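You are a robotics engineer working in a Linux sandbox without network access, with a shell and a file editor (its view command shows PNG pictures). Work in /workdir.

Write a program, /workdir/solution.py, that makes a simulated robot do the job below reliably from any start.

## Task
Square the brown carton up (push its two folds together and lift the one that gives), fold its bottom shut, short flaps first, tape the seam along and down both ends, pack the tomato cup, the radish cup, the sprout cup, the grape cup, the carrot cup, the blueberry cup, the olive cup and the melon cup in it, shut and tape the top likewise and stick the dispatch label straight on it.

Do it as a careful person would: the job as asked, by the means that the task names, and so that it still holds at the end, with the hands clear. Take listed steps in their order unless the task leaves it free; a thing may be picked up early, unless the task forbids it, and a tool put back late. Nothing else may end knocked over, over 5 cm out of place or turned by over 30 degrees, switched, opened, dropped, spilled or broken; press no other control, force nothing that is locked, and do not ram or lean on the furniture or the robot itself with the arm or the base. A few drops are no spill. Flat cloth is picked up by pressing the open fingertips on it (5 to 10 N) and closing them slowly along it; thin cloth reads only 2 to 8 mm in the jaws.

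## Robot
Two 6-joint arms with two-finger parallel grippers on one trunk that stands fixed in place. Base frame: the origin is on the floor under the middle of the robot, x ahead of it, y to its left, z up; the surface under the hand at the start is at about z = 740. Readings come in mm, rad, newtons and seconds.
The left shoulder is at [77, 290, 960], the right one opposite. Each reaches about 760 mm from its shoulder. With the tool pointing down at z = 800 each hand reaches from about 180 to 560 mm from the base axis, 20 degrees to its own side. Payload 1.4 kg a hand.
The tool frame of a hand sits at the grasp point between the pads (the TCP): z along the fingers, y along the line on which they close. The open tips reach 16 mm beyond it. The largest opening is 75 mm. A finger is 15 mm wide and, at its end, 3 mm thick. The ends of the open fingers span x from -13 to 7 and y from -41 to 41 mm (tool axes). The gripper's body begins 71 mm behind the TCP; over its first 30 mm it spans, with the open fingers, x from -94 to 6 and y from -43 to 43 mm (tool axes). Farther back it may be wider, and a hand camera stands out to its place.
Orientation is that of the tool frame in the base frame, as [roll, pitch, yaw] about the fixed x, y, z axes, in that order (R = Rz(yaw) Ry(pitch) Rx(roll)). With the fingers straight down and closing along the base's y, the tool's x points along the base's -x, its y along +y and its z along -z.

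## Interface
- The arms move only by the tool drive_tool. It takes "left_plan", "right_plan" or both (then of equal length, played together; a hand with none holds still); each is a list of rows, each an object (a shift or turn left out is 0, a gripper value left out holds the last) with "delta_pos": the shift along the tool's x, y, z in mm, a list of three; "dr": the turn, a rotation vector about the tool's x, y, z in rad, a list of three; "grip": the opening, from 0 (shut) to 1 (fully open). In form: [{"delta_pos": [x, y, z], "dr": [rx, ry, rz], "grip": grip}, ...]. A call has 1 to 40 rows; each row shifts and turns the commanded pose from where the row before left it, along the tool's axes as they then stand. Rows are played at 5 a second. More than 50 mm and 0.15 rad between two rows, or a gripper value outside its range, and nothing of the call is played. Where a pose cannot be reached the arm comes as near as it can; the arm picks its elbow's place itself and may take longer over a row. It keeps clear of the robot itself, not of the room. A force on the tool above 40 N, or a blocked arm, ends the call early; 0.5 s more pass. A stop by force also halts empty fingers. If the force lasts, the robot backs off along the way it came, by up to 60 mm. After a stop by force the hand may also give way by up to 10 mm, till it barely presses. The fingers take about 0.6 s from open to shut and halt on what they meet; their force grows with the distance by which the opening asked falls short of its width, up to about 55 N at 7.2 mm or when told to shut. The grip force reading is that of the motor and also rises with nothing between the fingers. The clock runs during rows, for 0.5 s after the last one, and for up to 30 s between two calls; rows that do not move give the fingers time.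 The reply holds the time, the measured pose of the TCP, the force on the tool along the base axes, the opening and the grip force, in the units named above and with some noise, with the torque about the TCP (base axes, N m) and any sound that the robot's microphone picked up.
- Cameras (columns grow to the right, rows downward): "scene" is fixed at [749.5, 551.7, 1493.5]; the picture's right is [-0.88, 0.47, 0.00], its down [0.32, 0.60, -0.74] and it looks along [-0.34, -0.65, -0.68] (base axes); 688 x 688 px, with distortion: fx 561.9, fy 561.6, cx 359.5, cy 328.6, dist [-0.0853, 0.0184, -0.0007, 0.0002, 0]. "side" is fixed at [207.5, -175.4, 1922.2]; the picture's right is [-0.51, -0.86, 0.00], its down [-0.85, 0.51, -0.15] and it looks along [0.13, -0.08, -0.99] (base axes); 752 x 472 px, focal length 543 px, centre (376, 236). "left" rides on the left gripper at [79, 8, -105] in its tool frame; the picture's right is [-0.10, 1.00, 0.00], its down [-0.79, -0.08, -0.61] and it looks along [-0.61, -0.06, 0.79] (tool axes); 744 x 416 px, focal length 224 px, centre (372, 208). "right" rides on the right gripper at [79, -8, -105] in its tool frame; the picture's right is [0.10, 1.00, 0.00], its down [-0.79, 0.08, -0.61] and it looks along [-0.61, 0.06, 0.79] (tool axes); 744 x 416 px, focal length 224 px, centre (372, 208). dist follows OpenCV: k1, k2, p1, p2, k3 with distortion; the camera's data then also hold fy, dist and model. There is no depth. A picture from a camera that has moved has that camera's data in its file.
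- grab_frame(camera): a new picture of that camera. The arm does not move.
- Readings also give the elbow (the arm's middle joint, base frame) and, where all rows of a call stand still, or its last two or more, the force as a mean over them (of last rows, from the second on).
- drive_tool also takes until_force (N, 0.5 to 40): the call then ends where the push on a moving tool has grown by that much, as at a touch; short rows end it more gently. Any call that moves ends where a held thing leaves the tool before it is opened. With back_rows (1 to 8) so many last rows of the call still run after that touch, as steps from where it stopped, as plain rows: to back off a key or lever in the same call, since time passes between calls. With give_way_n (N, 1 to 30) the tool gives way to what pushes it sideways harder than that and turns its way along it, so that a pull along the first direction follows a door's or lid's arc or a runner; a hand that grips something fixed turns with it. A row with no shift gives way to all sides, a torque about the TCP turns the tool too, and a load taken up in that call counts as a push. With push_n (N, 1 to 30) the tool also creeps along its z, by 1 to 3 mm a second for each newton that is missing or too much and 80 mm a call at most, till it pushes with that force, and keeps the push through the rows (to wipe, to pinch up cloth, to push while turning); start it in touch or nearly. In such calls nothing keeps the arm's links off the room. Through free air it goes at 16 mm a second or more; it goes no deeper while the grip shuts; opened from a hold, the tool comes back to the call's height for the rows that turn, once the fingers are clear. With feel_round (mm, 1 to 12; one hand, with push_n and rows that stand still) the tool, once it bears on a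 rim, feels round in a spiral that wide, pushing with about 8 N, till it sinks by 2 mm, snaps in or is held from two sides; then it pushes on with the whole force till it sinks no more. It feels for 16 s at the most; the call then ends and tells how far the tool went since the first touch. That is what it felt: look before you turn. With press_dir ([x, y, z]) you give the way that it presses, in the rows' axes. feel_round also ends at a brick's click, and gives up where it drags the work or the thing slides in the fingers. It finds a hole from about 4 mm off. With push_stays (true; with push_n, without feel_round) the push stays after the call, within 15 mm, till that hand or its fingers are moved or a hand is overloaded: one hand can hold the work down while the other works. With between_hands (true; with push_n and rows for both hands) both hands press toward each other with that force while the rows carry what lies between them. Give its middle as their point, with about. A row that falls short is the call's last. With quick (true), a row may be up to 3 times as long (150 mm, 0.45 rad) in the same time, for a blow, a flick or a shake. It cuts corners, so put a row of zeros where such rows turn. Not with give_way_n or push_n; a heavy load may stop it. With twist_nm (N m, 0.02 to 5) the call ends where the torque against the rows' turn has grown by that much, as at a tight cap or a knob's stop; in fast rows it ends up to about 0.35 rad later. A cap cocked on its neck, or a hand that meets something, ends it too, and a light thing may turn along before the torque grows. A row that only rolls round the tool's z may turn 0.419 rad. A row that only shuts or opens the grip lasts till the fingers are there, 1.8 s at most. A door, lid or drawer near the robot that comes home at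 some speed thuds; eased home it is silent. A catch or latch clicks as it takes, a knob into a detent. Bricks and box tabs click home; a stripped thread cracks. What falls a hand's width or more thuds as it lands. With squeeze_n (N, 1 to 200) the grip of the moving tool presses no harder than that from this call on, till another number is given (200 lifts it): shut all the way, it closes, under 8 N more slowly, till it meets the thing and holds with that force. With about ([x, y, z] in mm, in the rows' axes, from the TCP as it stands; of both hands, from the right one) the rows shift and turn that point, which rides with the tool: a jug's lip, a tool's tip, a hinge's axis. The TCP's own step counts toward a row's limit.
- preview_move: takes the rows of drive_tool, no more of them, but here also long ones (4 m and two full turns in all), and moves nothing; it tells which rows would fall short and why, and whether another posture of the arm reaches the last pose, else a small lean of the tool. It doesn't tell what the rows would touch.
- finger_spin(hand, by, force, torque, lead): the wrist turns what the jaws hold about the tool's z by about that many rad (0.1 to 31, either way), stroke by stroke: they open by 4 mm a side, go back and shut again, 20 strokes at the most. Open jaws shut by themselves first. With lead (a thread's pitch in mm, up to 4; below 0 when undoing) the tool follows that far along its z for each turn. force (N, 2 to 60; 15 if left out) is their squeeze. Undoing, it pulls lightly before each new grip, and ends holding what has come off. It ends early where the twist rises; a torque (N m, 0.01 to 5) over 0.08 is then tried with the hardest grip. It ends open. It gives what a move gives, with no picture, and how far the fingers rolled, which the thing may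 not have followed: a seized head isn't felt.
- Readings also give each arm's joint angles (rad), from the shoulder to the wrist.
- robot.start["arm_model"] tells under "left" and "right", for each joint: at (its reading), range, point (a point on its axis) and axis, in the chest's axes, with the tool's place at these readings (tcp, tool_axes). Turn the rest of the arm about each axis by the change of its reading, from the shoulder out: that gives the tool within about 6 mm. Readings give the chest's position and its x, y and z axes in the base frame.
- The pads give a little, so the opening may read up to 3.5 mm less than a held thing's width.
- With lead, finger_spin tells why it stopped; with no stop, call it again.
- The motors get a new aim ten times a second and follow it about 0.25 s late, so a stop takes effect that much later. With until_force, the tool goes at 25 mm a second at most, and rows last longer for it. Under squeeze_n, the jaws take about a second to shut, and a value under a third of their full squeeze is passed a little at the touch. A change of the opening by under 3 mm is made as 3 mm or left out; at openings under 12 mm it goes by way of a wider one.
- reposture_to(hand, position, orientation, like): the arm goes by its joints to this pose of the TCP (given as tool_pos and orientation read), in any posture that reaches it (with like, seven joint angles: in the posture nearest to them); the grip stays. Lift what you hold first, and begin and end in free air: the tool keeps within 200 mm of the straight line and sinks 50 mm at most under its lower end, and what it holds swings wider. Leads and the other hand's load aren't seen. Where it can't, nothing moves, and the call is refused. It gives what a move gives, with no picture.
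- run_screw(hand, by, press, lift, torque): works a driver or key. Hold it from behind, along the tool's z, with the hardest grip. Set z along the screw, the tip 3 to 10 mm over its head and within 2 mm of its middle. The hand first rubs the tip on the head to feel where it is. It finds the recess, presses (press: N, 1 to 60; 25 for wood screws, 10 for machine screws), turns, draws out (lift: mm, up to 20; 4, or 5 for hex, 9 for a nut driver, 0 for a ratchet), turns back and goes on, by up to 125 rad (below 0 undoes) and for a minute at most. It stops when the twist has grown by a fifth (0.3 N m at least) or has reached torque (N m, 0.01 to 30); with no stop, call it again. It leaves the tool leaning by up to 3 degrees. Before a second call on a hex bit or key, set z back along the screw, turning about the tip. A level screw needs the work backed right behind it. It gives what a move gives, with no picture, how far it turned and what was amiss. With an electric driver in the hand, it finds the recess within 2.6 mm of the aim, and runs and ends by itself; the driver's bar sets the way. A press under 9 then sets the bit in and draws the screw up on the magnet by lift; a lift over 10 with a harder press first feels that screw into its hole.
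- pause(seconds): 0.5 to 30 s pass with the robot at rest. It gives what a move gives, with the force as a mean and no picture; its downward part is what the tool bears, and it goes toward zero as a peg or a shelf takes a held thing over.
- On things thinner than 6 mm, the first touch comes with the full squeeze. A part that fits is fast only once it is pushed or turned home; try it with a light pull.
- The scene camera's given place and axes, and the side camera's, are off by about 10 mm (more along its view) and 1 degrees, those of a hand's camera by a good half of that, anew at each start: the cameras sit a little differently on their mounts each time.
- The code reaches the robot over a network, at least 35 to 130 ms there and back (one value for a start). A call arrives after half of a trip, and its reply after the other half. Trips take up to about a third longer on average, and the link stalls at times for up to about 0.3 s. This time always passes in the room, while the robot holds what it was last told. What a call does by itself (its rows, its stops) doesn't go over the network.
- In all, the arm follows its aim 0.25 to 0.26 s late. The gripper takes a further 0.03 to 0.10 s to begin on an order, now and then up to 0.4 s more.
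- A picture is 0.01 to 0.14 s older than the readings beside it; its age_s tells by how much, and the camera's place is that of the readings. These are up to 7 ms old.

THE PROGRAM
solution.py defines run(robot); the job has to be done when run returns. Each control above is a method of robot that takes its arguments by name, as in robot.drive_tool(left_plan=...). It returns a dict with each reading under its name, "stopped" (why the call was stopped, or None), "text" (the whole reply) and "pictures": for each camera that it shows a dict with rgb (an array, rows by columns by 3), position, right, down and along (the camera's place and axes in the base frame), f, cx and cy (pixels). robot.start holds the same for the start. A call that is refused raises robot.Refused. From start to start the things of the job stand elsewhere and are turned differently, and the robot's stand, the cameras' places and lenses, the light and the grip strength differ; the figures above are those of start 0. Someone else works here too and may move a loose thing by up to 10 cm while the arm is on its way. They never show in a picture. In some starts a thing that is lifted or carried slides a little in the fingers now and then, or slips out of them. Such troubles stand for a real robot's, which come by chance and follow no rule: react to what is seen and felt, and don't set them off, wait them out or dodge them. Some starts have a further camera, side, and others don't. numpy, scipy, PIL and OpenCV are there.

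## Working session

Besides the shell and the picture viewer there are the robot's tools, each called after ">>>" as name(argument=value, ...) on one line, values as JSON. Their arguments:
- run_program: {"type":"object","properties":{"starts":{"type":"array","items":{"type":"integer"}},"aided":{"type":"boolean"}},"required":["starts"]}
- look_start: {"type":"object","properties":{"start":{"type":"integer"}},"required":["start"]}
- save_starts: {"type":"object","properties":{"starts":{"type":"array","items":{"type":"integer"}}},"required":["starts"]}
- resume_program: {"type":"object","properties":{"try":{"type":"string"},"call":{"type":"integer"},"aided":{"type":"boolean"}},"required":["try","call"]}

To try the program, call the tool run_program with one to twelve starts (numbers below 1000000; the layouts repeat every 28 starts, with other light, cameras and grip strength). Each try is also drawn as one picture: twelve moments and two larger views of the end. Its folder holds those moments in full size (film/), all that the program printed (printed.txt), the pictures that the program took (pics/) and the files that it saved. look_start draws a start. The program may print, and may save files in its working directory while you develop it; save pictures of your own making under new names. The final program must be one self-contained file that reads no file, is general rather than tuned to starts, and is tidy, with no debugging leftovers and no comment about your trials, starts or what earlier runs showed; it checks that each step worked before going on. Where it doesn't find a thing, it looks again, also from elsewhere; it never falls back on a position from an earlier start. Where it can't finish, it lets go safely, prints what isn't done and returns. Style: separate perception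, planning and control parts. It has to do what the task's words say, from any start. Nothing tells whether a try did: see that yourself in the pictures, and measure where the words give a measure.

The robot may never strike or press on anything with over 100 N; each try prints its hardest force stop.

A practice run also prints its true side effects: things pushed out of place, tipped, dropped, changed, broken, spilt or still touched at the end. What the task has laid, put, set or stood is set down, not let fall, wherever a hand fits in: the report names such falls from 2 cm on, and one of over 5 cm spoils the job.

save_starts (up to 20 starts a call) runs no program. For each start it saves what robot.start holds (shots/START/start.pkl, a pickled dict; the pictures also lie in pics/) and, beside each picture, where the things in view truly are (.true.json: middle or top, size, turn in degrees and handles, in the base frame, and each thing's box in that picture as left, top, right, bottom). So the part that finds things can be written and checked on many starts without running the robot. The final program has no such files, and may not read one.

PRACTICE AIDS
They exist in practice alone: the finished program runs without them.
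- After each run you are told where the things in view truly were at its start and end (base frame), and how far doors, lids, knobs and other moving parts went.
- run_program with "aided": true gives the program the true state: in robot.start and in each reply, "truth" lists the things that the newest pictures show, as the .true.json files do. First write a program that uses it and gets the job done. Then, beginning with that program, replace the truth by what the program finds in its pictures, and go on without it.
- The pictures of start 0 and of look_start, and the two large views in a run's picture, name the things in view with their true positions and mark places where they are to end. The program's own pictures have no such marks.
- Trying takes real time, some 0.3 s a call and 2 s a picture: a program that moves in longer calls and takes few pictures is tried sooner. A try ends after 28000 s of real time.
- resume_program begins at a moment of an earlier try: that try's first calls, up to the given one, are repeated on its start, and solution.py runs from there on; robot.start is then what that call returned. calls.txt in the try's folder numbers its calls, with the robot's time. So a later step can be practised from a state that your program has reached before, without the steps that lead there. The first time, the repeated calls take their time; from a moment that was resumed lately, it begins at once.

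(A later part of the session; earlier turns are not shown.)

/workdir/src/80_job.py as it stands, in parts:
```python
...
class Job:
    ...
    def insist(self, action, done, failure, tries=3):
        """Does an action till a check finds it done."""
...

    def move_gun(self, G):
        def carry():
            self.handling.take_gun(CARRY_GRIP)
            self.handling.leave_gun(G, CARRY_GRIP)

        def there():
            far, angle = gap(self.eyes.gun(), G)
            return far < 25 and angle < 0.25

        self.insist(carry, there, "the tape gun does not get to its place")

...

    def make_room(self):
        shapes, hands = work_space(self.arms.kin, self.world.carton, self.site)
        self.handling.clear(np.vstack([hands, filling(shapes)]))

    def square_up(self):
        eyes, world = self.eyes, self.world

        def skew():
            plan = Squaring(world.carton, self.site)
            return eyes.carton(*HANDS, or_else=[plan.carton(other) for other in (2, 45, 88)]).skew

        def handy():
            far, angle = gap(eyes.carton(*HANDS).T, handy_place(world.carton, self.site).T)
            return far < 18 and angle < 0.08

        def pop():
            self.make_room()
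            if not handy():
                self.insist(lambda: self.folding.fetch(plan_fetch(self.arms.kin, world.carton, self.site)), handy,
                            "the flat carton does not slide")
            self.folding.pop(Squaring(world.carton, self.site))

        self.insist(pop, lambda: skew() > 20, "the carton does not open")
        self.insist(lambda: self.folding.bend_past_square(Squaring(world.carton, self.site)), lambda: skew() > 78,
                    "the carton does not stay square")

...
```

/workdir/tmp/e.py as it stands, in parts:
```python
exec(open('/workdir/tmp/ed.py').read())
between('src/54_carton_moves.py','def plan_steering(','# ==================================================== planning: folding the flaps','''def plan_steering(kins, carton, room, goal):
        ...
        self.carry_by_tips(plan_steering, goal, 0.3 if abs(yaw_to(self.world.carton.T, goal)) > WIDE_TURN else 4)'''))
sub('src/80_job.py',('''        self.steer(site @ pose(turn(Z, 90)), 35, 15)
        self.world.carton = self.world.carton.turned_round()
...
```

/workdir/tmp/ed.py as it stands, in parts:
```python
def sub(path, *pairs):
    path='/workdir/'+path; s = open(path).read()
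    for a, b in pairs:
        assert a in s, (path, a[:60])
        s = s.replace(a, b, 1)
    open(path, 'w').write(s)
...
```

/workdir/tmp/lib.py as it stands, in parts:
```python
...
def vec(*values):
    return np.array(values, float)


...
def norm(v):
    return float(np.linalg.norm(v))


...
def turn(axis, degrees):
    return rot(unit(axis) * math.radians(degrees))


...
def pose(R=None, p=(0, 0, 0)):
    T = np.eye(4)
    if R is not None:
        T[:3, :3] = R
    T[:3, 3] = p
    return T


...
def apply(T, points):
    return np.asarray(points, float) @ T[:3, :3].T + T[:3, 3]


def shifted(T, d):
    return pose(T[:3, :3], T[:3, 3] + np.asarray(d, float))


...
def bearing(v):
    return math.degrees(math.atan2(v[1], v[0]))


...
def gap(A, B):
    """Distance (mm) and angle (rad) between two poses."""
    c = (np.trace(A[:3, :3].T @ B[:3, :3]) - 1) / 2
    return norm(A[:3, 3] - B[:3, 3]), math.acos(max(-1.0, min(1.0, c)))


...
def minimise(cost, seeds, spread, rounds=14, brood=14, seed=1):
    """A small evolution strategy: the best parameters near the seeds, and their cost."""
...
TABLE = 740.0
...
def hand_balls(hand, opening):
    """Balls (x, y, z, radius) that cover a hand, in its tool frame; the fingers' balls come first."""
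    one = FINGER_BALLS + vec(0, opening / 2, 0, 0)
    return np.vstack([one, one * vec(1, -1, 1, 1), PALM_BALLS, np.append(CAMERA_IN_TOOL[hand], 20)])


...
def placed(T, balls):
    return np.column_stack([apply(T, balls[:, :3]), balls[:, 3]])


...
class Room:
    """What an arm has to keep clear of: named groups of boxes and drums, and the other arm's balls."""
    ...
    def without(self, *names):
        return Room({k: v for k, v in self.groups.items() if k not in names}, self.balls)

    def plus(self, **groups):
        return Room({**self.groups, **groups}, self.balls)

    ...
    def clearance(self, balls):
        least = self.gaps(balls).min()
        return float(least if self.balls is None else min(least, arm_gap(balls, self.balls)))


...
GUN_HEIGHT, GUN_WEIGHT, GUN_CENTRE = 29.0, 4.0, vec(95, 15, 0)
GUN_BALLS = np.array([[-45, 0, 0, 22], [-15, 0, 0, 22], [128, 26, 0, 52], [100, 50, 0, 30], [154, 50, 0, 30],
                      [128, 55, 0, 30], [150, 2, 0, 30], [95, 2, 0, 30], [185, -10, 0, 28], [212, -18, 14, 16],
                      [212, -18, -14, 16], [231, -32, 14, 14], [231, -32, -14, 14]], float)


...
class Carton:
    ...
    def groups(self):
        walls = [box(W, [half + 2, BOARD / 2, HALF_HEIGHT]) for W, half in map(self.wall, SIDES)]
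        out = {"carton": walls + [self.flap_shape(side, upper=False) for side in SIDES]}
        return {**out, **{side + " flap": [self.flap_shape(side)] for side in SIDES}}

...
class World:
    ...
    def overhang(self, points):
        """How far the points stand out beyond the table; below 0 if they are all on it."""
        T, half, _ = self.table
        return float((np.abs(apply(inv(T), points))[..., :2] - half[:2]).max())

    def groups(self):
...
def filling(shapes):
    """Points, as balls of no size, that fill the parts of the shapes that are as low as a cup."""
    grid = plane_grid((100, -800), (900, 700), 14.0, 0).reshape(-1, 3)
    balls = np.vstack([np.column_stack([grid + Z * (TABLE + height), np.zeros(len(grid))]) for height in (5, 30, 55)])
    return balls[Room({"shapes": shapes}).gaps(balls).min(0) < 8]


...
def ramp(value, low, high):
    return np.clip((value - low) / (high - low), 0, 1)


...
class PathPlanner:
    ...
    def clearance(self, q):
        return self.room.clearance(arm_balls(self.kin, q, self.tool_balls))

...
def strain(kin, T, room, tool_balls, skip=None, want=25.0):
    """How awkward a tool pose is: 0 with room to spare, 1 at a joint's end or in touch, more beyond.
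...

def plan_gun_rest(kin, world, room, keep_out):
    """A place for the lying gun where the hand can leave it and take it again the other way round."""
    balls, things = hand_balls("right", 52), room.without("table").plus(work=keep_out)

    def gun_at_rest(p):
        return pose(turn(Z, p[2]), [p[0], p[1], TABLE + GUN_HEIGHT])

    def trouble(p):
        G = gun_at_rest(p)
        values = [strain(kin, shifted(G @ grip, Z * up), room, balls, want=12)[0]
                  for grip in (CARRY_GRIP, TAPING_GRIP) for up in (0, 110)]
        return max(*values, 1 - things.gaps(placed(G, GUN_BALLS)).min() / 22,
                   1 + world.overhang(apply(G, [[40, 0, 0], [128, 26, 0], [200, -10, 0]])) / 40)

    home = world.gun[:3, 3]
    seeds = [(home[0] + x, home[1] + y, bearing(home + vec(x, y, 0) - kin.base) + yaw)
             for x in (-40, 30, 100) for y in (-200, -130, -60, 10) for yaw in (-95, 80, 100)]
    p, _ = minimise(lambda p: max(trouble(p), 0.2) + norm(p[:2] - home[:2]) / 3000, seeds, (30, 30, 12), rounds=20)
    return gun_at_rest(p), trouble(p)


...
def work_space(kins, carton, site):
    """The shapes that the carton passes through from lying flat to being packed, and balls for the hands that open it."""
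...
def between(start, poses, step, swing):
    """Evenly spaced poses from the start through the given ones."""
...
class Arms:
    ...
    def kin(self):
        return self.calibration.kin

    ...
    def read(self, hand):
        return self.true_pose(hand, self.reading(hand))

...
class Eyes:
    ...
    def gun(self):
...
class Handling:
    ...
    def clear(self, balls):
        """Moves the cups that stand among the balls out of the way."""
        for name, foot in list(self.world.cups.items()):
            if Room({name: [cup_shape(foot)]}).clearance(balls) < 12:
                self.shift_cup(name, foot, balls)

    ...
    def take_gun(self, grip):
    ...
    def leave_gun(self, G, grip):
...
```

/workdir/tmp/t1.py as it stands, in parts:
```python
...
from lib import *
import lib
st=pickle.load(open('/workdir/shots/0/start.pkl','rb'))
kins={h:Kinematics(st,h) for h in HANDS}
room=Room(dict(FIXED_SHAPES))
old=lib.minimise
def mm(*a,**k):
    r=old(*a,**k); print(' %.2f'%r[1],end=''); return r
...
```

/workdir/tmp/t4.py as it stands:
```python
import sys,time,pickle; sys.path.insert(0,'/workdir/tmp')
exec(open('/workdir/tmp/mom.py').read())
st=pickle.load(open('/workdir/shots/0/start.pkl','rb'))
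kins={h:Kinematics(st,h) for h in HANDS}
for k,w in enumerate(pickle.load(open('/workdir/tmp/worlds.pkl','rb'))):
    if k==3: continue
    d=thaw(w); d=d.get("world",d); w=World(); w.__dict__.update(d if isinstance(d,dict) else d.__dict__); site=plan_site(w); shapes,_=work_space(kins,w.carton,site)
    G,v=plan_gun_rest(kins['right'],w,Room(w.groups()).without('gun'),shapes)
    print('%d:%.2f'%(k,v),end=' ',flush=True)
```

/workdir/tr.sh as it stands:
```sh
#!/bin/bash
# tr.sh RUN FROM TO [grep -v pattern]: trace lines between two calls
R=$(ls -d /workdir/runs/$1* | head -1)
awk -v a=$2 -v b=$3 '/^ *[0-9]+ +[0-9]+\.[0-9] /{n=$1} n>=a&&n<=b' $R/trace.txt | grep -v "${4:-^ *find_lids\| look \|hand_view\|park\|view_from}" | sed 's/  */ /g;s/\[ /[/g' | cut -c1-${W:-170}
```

```bash
cd /workdir && python3 - <<'E'
exec(open('/workdir/tmp/ed.py').read())
sub('src/35_things.py',("[231, -32, -14, 14]], float)","[231, -32, -14, 14]]\n                     + [[x, y, -20, 9] for x, y in ((72, -38), (112, -38), (152, -38), (192, -38), (228, 18))], float)"))
between('src/52_grips.py','def plan_gun_rest(',None,'''def gun_space(G):
    """Balls round the lying gun and the hand that takes it, with room to spare."""
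    balls = [placed(G, GUN_BALLS)] + [placed(G @ grip, hand_balls("right", 52)) for grip in (CARRY_GRIP, TAPING_GRIP)]
    return np.vstack(balls) + vec(0, 0, 0, 10)


def plan_gun_rest(kin, world, keep_out):
    """A place for the lying gun where the hand can leave it and take it again the other way round. Cups can give way."""
    room = Room(world.groups()).without("gun", *world.cups)
    things, cups = room.without("table").plus(work=keep_out), Room({"cups": list(map(cup_shape, world.cups.values()))})
    balls = hand_balls("right", 52)

    def gun_at_rest(p):
        return pose(turn(Z, p[2]), [p[0], p[1], TABLE + GUN_HEIGHT])

    def trouble(p):
        G = gun_at_rest(p)
        values = [strain(kin, shifted(G @ grip, Z * up), room, balls, want=12)[0]
                  for grip in (CARRY_GRIP, TAPING_GRIP) for up in (0, 110)]
        values += [1 - things.clearance(placed(G, GUN_BALLS)) / 30,
                   1 + world.overhang(apply(G, [[40, 0, 0], [128, 26, 0], [200, -10, 0]])) / 40]
        return max(0.2, *values) + 0.2 * ramp(cups.clearance(gun_space(G)), 14, -10) + norm(p[:2] - home[:2]) / 3000

    home = world.gun[:3, 3]
    seeds = [(home[0] + x, home[1] + y, bearing(home + vec(x, y, 0) - kin.base) + yaw)
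             for x in (-110, -40, 30, 100) for y in (-270, -200, -130, -60, 10) for yaw in (-110, -80, 80, 100)]
    return gun_at_rest(minimise(trouble, seeds, (30, 30, 12), rounds=24)[0])
''')
between('src/80_job.py','    def move_gun(self, G):','    def square_up(self):','''    def make_room(self):
        shapes, hands = work_space(self.arms.kin, self.world.carton, self.site)
        self.handling.clear(np.vstack([hands, filling(shapes), gun_space(self.gun_rest)]))

    def move_gun(self, G):
        def carry():
            self.handling.take_gun(CARRY_GRIP)
            self.handling.leave_gun(G, CARRY_GRIP)

        def there():
            far, angle = gap(self.eyes.gun(), G)
            return far < 25 and angle < 0.25

        self.insist(carry, there, "the tape gun does not get to its place")

    def ready_gun(self):
        self.gun_home = self.eyes.gun()
        self.gun_rest = plan_gun_rest(self.arms.kin["right"], self.world, work_space(self.arms.kin, self.world.carton, self.site)[0])
        self.insist(self.make_room, lambda: True, "")
        self.move_gun(self.gun_rest)

''')
E
cat src/*.py > tmp/lib.py; python3 - <<'E'
s=open('/workdir/tmp/t4.py').read()
s=s[:s.index("    G,v=")]+'''    G=plan_gun_rest(kins['right'],w,shapes); r=Room(w.groups()).without('gun','table',*w.cups)
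    print('%d:%.2f/%d/%d'%(k,V[-1],r.clearance(placed(G,GUN_BALLS)),Room({"cups": list(map(cup_shape, w.cups.values()))}).clearance(gun_space(G))),end=' ',flush=True)
'''
s=s.replace("for k,w in","import lib\nV=[];old=lib.minimise\ndef mm(*a,**k):\n    r=old(*a,**k); V.append(r[1]); return r\nlib.minimise=mm\nfor k,w in")
open('/workdir/tmp/t4.py','w').write(s)
E
python3 tmp/t4.py; echo; W=150 ./tr.sh 112_start197 539 545;  W=150 ./tr.sh 112_start200 576 581; W=150 ./tr.sh 112_start200 603 608;  W=150 ./tr.sh 112_start196 699 712
```

```text
0:0.34/25/14 1:0.22/29/38 2:0.23/26/44 4:0.21/76/20 5:0.21/70/61 6:0.22/33/21 7:0.46/24/-29 8:0.29/50/10 9:0.26/33/15 10:0.26/27/95 11:0.45/26/-35 12:0.25/50/15 13:0.41/43/-76 14:0.21/60/28 15:0.40/42/-57 16:0.22/24/53 17:0.23/51/16 18:0.45/24/-42 19:0.23/42/13 20:0.26/32/14 21:0.26/25/20 22:0.25/49/23 23:0.22/37/31 24:0.25/54/15 25:0.40/43/-50 26:0.22/28/34 27:0.26/24/16 
539 1168.6 lower_into_car:2284 L[377 30 993] e[-2 0 -2] a1 F[-3 5 -3] o53.0 
540 1170.9 reach_into_car:2277 L[389 25 890] e[-3 1 3] a1 F[-2 2 8] o53.0 
541 1171.7 reach_into_car:2278 L[389 25 889] e[-6 2 4] a1 F[-4 5 9] o53.0 
542 1172.5 reach_into_car:2278 L[390 25 889] e[-7 3 4] a1 F[-4 3 10] o53.0 
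543 1173.3 reach_into_car:2278 L[390 25 888] e[-9 4 5] a2 F[-5 3 10] o53.0 
544 1174.9 reach_into_car:2280 L[357 26 871] e[-42 1 69] a11 F[1 -1 7] o53.0 stopped in row 5 (left hand): the force on the tool passed its limit at 4
545 1175.8 let_go:1975 R[131 -560 985] e[1 0 0] a0 F[0 0 0] o0.0 
576 1165.3 reach_into_car:2277 L[398 20 892] e[-3 0 5] a0 F[-5 5 5] o53.0 
577 1166.1 reach_into_car:2278 L[398 20 890] e[-5 -1 8] a1 F[3 -3 14] o53.0 
578 1166.9 reach_into_car:2278 L[397 20 888] e[-9 -1 9] a2 F[-4 2 14] o53.0 
579 1167.7 reach_into_car:2278 L[399 20 887] e[-10 -1 10] a2 F[-4 1 14] o53.0 
580 1169.1 reach_into_car:2280 L[370 20 873] e[-39 -6 78] a11 F[2 -2 11] o53.0 stopped in row 5 (left hand): the force on the tool passed its limit at
581 1169.9 let_go:1975 R[134 -566 982] e[4 -5 -3] a1 F[-1 2 -2] o0.0 
603 1210.0 reach_into_car:2277 L[399 20 891] e[-1 -1 4] a0 F[-4 6 6] o53.0 
604 1210.8 reach_into_car:2278 L[396 19 888] e[-5 -2 5] a2 F[4 -4 12] o53.0 
605 1211.5 reach_into_car:2278 L[398 20 887] e[-7 -2 5] a2 F[-5 4 9] o53.0 
606 1212.3 reach_into_car:2278 L[399 20 887] e[-7 -3 6] a2 F[-4 4 10] o53.0 
607 1214.2 reach_into_car:2280 L[356 18 850] e[-51 -9 50] a15 F[2 -2 0] o53.0 stopped in row 7 (left hand): the force on the tool passed its limit at 
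608 1218.9 leave_cup:2254 L[348 249 881] e[4 -2 3] a1 F[1 0 2] o53.0 
699 1457.2 lean_on:2529 L[514 28 859] e[40 -8 25] a10 F[6 3 19] o45.2 R[530 -162 863] e[39 11 26] a10 F[4 1 19] o45.7 
700 1458.4 lean_on:2529 L[510 28 859] e[45 -10 27] a12 F[7 0 13] o43.4 R[520 -162 859] e[39 12 25] a11 F[6 1 11] o43.0 
701 1459.7 lean_on:2529 L[501 27 858] e[44 -12 30] a12 F[7 1 10] o43.7 R[512 -163 859] e[42 12 30] a11 F[8 1 10] o43.2 
702 1460.9 lean_on:2529 L[492 26 858] e[41 -14 35] a13 F[7 -1 10] o40.0 R[504 -164 858] e[42 13 36] a12 F[8 1 8] o40.6 
703 1463.0 lean_on:2529 L[491 25 864] e[44 -15 46] a15 F[1 1 2] o39.5 R[504 -164 866] e[48 14 50] a15 F[1 0 3] o37.8 stopped in row 3 (right hand): th
704 1464.1 lean_on:2529 L[490 24 864] e[43 -16 46] a15 F[0 1 0] o38.2 R[501 -166 865] e[45 12 50] a14 F[-3 -1 0] o37.7 stopped in row 2 (left hand): t
705 1465.5 lean_on:2529 L[485 25 864] e[38 -15 46] a14 F[1 1 2] o38.4 R[502 -166 866] e[45 12 51] a15 F[-2 0 0] o37.6 stopped in row 2 (left hand): th
706 1467.0 lean_on:2529 L[484 26 864] e[37 -14 46] a14 F[1 2 3] o38.4 R[502 -166 866] e[46 12 51] a15 F[-1 0 -1] o37.7 stopped in row 2 (left hand): t
707 1468.4 lean_on:2529 L[485 26 864] e[38 -14 46] a13 F[1 1 3] o38.2 R[503 -166 867] e[46 12 51] a15 F[-1 -1 -1] o37.7 stopped in row 2 (left hand): 
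708 1469.8 lean_on:2529 L[485 26 864] e[38 -14 46] a14 F[0 2 2] o38.3 R[503 -166 867] e[47 12 52] a15 F[-1 0 -1] o37.7 stopped in row 2 (left hand): t
709 1471.6 withdraw:1984 L[459 37 869] e[11 -5 -60] a3 F[1 0 -1] o37.8 stopped in row 4 (left hand): the held thing left the tool; the commanded pose 
710 1473.6 withdraw:1984 L[440 44 917] e[-9 2 -12] a3 F[3 -4 -5] o38.0 
711 1476.5 withdraw:1984 R[513 -155 933] e[43 26 -1] a13 F[2 2 -1] o37.8 stopped in row 10 (right hand): the held thing left the tool; the commanded p
712 1478.6 withdraw:1984 R[471 -182 934] e[1 -1 -1] a0 F[0 1 -2] o37.6 
```

```bash
cd /workdir && wc -l src/*.py && ls dev tmp | head -100
```

```text
   177 src/10_geometry.py
   132 src/20_kinematics.py
   113 src/30_body.py
   158 src/35_things.py
   183 src/40_views.py
    93 src/42_calibration.py
   140 src/44_outlines.py
   138 src/46_finding.py
   167 src/50_paths.py
   155 src/52_grips.py
   280 src/54_carton_moves.py
    13 src/56_tape_moves.py
    36 src/58_label_moves.py
   260 src/60_arms.py
   170 src/70_eyes.py
   153 src/72_handling.py
   232 src/74_carton_work.py
    58 src/76_taping.py
    42 src/78_labelling.py
   206 src/80_job.py
    16 src/90_run.py
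  2922 total
dev:
arms.py
body.py
cam.py
ctl.py
e1.py
e10.py
e11.py
e12.py
e13.py
e14.py
e15.py
e16.py
e17.py
e18.py
e19.py
e2.py
e20.py
e21.py
e22.py
e23.py
e24.py
e25.py
e26.py
e27.py
e28.py
e29.py
e3.py
e4.py
e5.py
e6.py
e7.py
e8.py
e9.py
fake.py
harness.py
harness_old.py
kin.py
lib2.py
plans.py
t0.py
tools.py
truth.py
truth_old.py
world.py
x1.py
x10.py
x11.py
x12.py
x2.py
x3.py
x4.py
x5.py
x6.py
x7.py
x8.py
x9.py

tmp:
a.png
a.py
b.png
br.py
br2.py
c1.py
c2.py
c3.py
c4.py
chart.py
dry
dry.txt
dry0.txt
dry3.txt
dry_0.txt
dry_1.txt
dry_10.txt
dry_11.txt
dry_12.txt
dry_13.txt
dry_14.txt
dry_15.txt
dry_16.txt
dry_17.txt
dry_18.txt
dry_19.txt
dry_2.txt
dry_20.txt
dry_21.txt
dry_22.txt
dry_23.txt
dry_24.txt
dry_25.txt
dry_26.txt
dry_27.txt
dry_3.txt
dry_4.txt
dry_5.txt
dry_6.txt
dry_7.txt
dry_8.txt
```

```bash
cd /workdir && cat src/80_job.py src/90_run.py src/72_handling.py
```

```text
# ================================================================= the job

class Job:
    """The steps, each with its check."""

    def __init__(self, robot):
        self.world = World()
        self.arms = Arms(robot, self.world)
        self.eyes = Eyes(self.arms)
        self.handling, self.folding = Handling(self.arms, self.eyes), Folding(self.arms, self.eyes)
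        self.taping, self.labelling = Taping(self.arms, self.eyes), Labelling(self.arms, self.eyes)
        self.site = self.gun_home = self.gun_rest = None

    def steps(self):
        return [("find the things", self.survey), ("lay the tape gun ready", self.ready_gun),
                ("square the carton up", self.square_up), ("stand it up", self.stand_up),
                ("shut and tape its bottom", self.seal_bottom), ("turn it over", self.turn_over),
                ("pack the cups", self.pack), ("shut and tape its top", self.seal_top),
                ("put the tape gun back", self.gun_back), ("stick the label on", self.label)]

    def free_hands(self):
        """Sets down what the hands hold, and takes them off the work."""
        arms = self.arms
        for hand in HANDS:
            if arms.load[hand].name in (None, "carton", "label"):
                arms.withdraw(hand)
        for hand in HANDS:
            self.handling.put_aside(hand, self.gun_rest)

    def insist(self, action, done, failure, tries=3):
        """Does an action till a check finds it done."""
        for _ in range(tries):
            try:
                action()
            except Trouble as trouble:
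                print("Trouble:", trouble)
                self.free_hands()
            if done():
                return
        raise Trouble(failure)

    def survey(self):
        self.eyes.survey()
        self.site = plan_site(self.world)
        if max(norm(flat(self.site[:3, 3] - self.arms.kin[hand].base)) for hand in HANDS) > 580:
            raise Trouble("no part of the table is in reach of both hands")

    def make_room(self):
        shapes, hands = work_space(self.arms.kin, self.world.carton, self.site)
        self.handling.clear(np.vstack([hands, filling(shapes), gun_space(self.gun_rest)]))

    def move_gun(self, G):
        def carry():
            self.handling.take_gun(CARRY_GRIP)
            self.handling.leave_gun(G, CARRY_GRIP)

        def there():
            far, angle = gap(self.eyes.gun(), G)
            return far < 25 and angle < 0.25

        self.insist(carry, there, "the tape gun does not get to its place")

    def ready_gun(self):
        self.gun_home = self.eyes.gun()
        self.gun_rest = plan_gun_rest(self.arms.kin["right"], self.world, work_space(self.arms.kin, self.world.carton, self.site)[0])
        self.insist(self.make_room, lambda: True, "")
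        self.move_gun(self.gun_rest)

    def square_up(self):
        eyes, world = self.eyes, self.world

        def skew():
            plan = Squaring(world.carton, self.site)
            return eyes.carton(*HANDS, or_else=[plan.carton(other) for other in (2, 45, 88)]).skew

        def handy():
            far, angle = gap(eyes.carton(*HANDS).T, handy_place(world.carton, self.site).T)
            return far < 18 and angle < 0.08

        def pop():
            self.make_room()
            if not handy():
                self.insist(lambda: self.folding.fetch(plan_fetch(self.arms.kin, world.carton, self.site)), handy,
                            "the flat carton does not slide")
            self.folding.pop(Squaring(world.carton, self.site))

        self.insist(pop, lambda: skew() > 20, "the carton does not open")
        self.insist(lambda: self.folding.bend_past_square(Squaring(world.carton, self.site)), lambda: skew() > 78,
                    "the carton does not stay square")

    def carry_carton(self, carry, goal, turned=False):
        """Has the carton carried to a pose, on another of its sides."""
        before = self.world.carton

        def there():
            carton = self.eyes.carton(*HANDS, or_else=[before, after])
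            return carton.T[:3, 2] @ after.T[:3, 2] > 0.9 and gap(carton.T, after.T)[0] < 45

        after = before.but(goal).set_down()
        after = after.turned_over() if turned else after
        self.insist(lambda: carry(goal), there, "the carton does not turn as it should")

    def stand_up(self):
        self.carry_carton(self.folding.stand_up, self.site @ pose(turn(Z, -5)))

    def turn_over(self):
        self.carry_carton(self.folding.lay_down, self.site @ pose(turn(X, -90), Y * 40), turned=True)
        self.carry_carton(self.folding.stand_up, shifted(self.site, Y * 55 - X * 10))

    def bent(self, hands, least, **failed):
        """Whether the upper flaps are bent by the least angles asked. They are as believed, or else near `failed`."""
        flaps = self.eyes.carton(*hands, or_else=[self.world.carton.but(**failed)]).upper
        return all(flaps[side] > angle for side, angle in least.items())

    def tape(self, whole):
        def lay():
            self.arms.park("right")
            if min(self.world.carton.upper.values()) > 80:
                self.folding.hold_again()
            else:
                self.folding.shut_long_flaps()
            if not self.bent(["right"], dict(near=80, far=80), near=55, far=55):
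                raise Trouble("the long flaps are not shut")
            self.handling.take_gun(TAPING_GRIP)
            self.taping.lay_strip(whole)
            self.handling.leave_gun(self.gun_rest, TAPING_GRIP)

        self.insist(lay, lambda: self.bent(HANDS, dict(near=80, far=80), near=55, far=55) and self.eyes.taped(),
                    "the tape is not along the seam and down the end")

    def steer(self, goal, far, angle):
        def there():
            on_the_way = [before.but(blend(before.T, goal, s)).set_down() for s in (0, 0.25, 0.5, 0.75)]
            return lies_near(self.eyes.carton(*HANDS, or_else=on_the_way).T, goal, far, angle)

        before = self.world.carton
        if not lies_near(before.T, goal, far, angle):
            self.insist(lambda: self.folding.steer(goal), there, "the carton does not turn on the table")

    def seal(self, site):
        """Folds the long flaps over the short ones, and tapes the seam from both ends: only the right end can be
        taped with the carton held, so the carton is turned round in between."""
        self.tape(True)
        self.world.carton = self.world.carton.turned_round()
        self.steer(site @ pose(turn(Z, 64)), 30, 15)
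        self.steer(site, 18, 5)
        self.tape(False)

    def seal_bottom(self):
        self.insist(lambda: self.folding.crease_short_flaps(148),
                    lambda: self.bent(HANDS, dict(left=82, right=82), left=45, right=45), "the short flaps do not stay down")
        self.steer(self.site, 22, 7)
        self.seal(self.site)

    def pack(self):
        for hand in HANDS:
            self.arms.park(hand)
        self.eyes.contents("left")
        for name, slot in zip(LID_COLOURS, SLOTS):
            def inside():
                self.arms.park("right")
                return name in self.eyes.contents("left")

            if name not in self.world.packed:
                self.insist(lambda: self.handling.pack(name, slot), inside, "the %s cup is not in the carton" % name)

    def seal_top(self):
        goal = shifted(self.site, X * 20) @ pose(turn(Z, 2))

        def lock():
            self.folding.lock_short_flaps()
            self.folding.crease_far_flap()

        self.insist(lambda: self.folding.slide(goal), lambda: norm(flat(self.eyes.carton(*HANDS).T[:3, 3] - goal[:3, 3])) < 20,
                    "the carton does not slide")
        self.insist(lambda: self.folding.crease_short_flaps(100),
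                    lambda: self.bent(HANDS, dict(left=50, right=50), left=20, right=20), "the short flaps do not bend")
        self.insist(lock, lambda: self.bent(HANDS, dict(left=78, right=78, far=35), left=65, right=65, far=15),
                    "the short flaps do not stay under the far one")
        self.seal(goal)

    def label(self):
        arms, world = self.arms, self.world

        def stick():
            spot = label_spot(world.carton)
            arms.park("left")
            L = self.eyes.label()
            slant, first, last = plan_label(arms.kin["right"], arms.room("right"), L, spot)
            self.labelling.take(L, slant, first)
            self.labelling.lay(spot, slant, last)
            arms.park("right")
            self.labelling.rub_down(spot)

        def straight():
            self.eyes.carton("left")
            L = self.eyes.stuck_label()
            return L is not None and gap(L, label_spot(world.carton))[1] < math.radians(8)

        self.insist(stick, straight, "the label is not straight on the carton")
        arms.park("left")

    def gun_back(self):
        self.move_gun(self.gun_home)


def run(robot):
    job = Job(robot)
    steps = job.steps()
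    try:
        while steps:
            steps[0][1]()
            steps.pop(0)
    except (Trouble, robot.Refused) as trouble:
        print("Stopped: %s. Not done: %s." % (trouble, ", ".join(name for name, _ in steps)))
        with contextlib.suppress(Trouble, robot.Refused):
            job.free_hands()
    for hand in HANDS:
        with contextlib.suppress(Trouble, robot.Refused):
            job.arms.park(hand)


# =============================================== control: cups and the tape gun

class Handling:
    """Takes, carries and sets down the cups and the tape gun."""

    def __init__(self, arms, eyes):
        self.arms, self.eyes, self.world = arms, eyes, arms.world
        self.gun_grip = self.lean = None

    def hand_for(self, name):
        hand = min(HANDS, key=lambda hand: norm(flat(self.world.cups[name] - self.arms.kin[hand].base)) - 70 * SIDE[hand])
        self.arms.park(OTHER[hand])
        return hand

    def find(self, hand, name):
        foot = self.eyes.cup(hand, name)
        if foot is None:
            raise Trouble("the %s cup is not to be seen" % name)
        return foot

    def take_cup(self, hand, name, head, lean):
        """False if the cup is no longer where it was seen, or has not come with the hand."""
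        arms, foot = self.arms, self.world.cups[name]
        grip = cup_grip(foot, head, lean)
        arms.travel(hand, over(grip, 70), grip=FULL_OPENING)
        arms.move(hand, over(grip, 38))
        arms.settle(hand, over(grip, 38))
        self.eyes.note_cups(arms.look(hand))
        if norm(self.world.cups[name] - foot) > 5:
            arms.move(hand, over(grip, 70))
            return False
        arms.move(hand, shifted(arms.aim[hand], grip[:3, 3] - over(grip, 38)[:3, 3]), step=15)
        arms.grip(hand, 0, 2, squeeze_n=12)
        if not 44 < arms.opening(hand) < 58:
            arms.grip(hand, FULL_OPENING, 2)
            arms.move(hand, over(grip, 70))
            return False
        del self.world.cups[name]
        self.lean = lean
        arms.load[hand] = Load(name, 40, placed(inv(grip), cup_balls(foot)), 0.5)
        arms.move(hand, over(grip, 80), step=20)
        return True

    def leave_cup(self, hand, name, foot, head, lean):
        arms, grip = self.arms, cup_grip(foot, head, lean)
        arms.travel(hand, over(grip, 80))
        arms.move(hand, over(grip, 15), shifted(grip, -Z), step=15)
        arms.let_go(hand, FULL_OPENING)
        self.world.cups[name] = foot
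        arms.move(hand, over(grip, 70), step=20)

    def shift_cup(self, name, near, keep_out):
        """Stands a cup on a free spot of the table, close to `near` and clear of the given balls."""
        arms, world, hand = self.arms, self.world, self.hand_for(name)
        for _ in range(4):
            foot = self.find(hand, name)
            room = arms.room(hand).without(name)
            value, *plan = plan_cup_move(arms.kin[hand], hand, room, foot, free_spots(world, arms.kin[hand], room, near, keep_out))
            if value > 1.3:
                break
            lean, head, spot, last = plan
            if self.take_cup(hand, name, head, lean):
                return self.leave_cup(hand, name, spot, last, lean)
        raise Trouble("there is no way to move the %s cup" % name)

    def reach_into_carton(self, hand, poses, **options):
        """Finds out on the first of the poses how far the hand is off, and makes up for it on the others."""
        arms = self.arms
        arms.move(hand, poses[0], step=15)
        arms.settle(hand, poses[0], np.zeros(3), within=1.0)
        bias = arms.aim[hand][:3, 3] - poses[0][:3, 3]
        arms.move(hand, *[shifted(T, bias) for T in poses[1:]], **options)

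    def lower_into_carton(self, hand, name, slot, way):
        arms, world = self.arms, self.world
        arms.travel(hand, way[0])
        self.reach_into_carton(hand, [*way[1:3], shifted(way[3], -Z * 2)], step=10)
        arms.let_go(hand, RELEASE)
        arms.move(hand, shifted(arms.aim[hand], Z * 38), step=15)
        arms.move(hand, way[1], step=15, grip=0)
        start = apply(way[3], vec(-6, 0, 2)) * [1, 1, 0] + on_floor(world.carton, slot[0]) * Z
        if len(slot) > 1:
            nudger = "right" if slot[0][0] < -60 else "left"
            poses = plan_nudge(arms.kin[nudger], nudger, Room(world.groups()), start, on_floor(world.carton, slot[1]))
            if nudger != hand:
                arms.move(hand, way[0])
                arms.park(hand)
                hand = nudger
                arms.travel(hand, shifted(poses[0], Z * 110), grip=0)
            self.reach_into_carton(hand, poses, step=7)
        world.cups[name] = on_floor(world.carton, slot[-1])
        world.packed.append(name)
        arms.move(hand, way[1] if len(slot) == 1 else shifted(arms.aim[hand], Z * 40))

    def pack(self, name, slot):
        """Stands a cup in a slot of the carton, if need be by way of a handier spot on the table."""
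        arms, world, relays = self.arms, self.world, 0
        for _ in range(6):
            hand = self.hand_for(name)
            foot = self.find(hand, name)
            kin, room = arms.kin[hand], arms.room(hand).without(name)
            value, lean, head, way = plan_cup_into(kin, hand, room, world.carton, foot, vec(*slot[0]))
            if relays < 2 and grip_options(kin, hand, room, foot, lean)[0] > 0.8:
                self.shift_cup(name, flat(kin.base) + X * (340 - 40 * relays) + Z * TABLE, np.zeros((0, 4)))
                relays += 1
            elif value < 1.5 and self.take_cup(hand, name, head, lean):
                return self.lower_into_carton(hand, name, slot, way)
        raise Trouble("there is no way to pack the %s cup" % name)

    def clear(self, balls):
        """Moves the cups that stand among the balls out of the way."""
        for name, foot in list(self.world.cups.items()):
            if Room({name: [cup_shape(foot)]}).clearance(balls) < 12:
                self.shift_cup(name, foot, balls)

    def put_aside(self, hand, gun_rest):
        """Sets down the cup or the gun that a hand holds."""
        arms, load = self.arms, self.arms.load[hand]
        if load.name == "tape gun":
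            arms.move(hand, shifted(arms.read(hand), Z * 40), step=10)
            self.leave_gun(gun_rest, self.gun_grip)
        elif load.name in LID_COLOURS:
            room = arms.room(hand)
            spots = free_spots(self.world, arms.kin[hand], room, arms.read(hand)[:3, 3], np.zeros((0, 4)))
            _, head, k = min((*grip_options(arms.kin[hand], hand, room, spot, self.lean), k) for k, spot in enumerate(spots))
            self.leave_cup(hand, load.name, spots[k], head, self.lean)

    def take_gun(self, grip):
        arms, hand = self.arms, "right"
        T = self.eyes.gun() @ grip
        arms.travel(hand, shifted(T, Z * 110), grip=52)
        arms.move(hand, shifted(T, Z * 45))
        arms.settle(hand, shifted(T, Z * 45))
        seen = find_gun([arms.look(hand)], self.world.gun)
        if seen is not None and gap(seen, self.world.gun)[0] > 14:
            raise Trouble("the tape gun has been moved")
        arms.move(hand, shifted(arms.aim[hand], -Z * 45), step=15)
        arms.grip(hand, 0, 2, squeeze_n=200)
        if not 17 < arms.opening(hand) < 25:
            arms.let_go(hand, 52)
            raise Trouble("the tape gun is not in the fingers")
        self.world.gun, self.gun_grip, arms.load[hand] = None, grip, gun_load(grip)
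        arms.move(hand, shifted(T, Z * 90), step=15)

    def leave_gun(self, G, grip):
        arms, hand, T = self.arms, "right", G @ grip
        arms.travel(hand, shifted(T, Z * 90), pace=0.6)
        arms.move(hand, shifted(T, Z * 15), T, step=15)
        arms.let_go(hand, 52)
        self.world.gun = G
        arms.move(hand, shifted(T, Z * 110))
```

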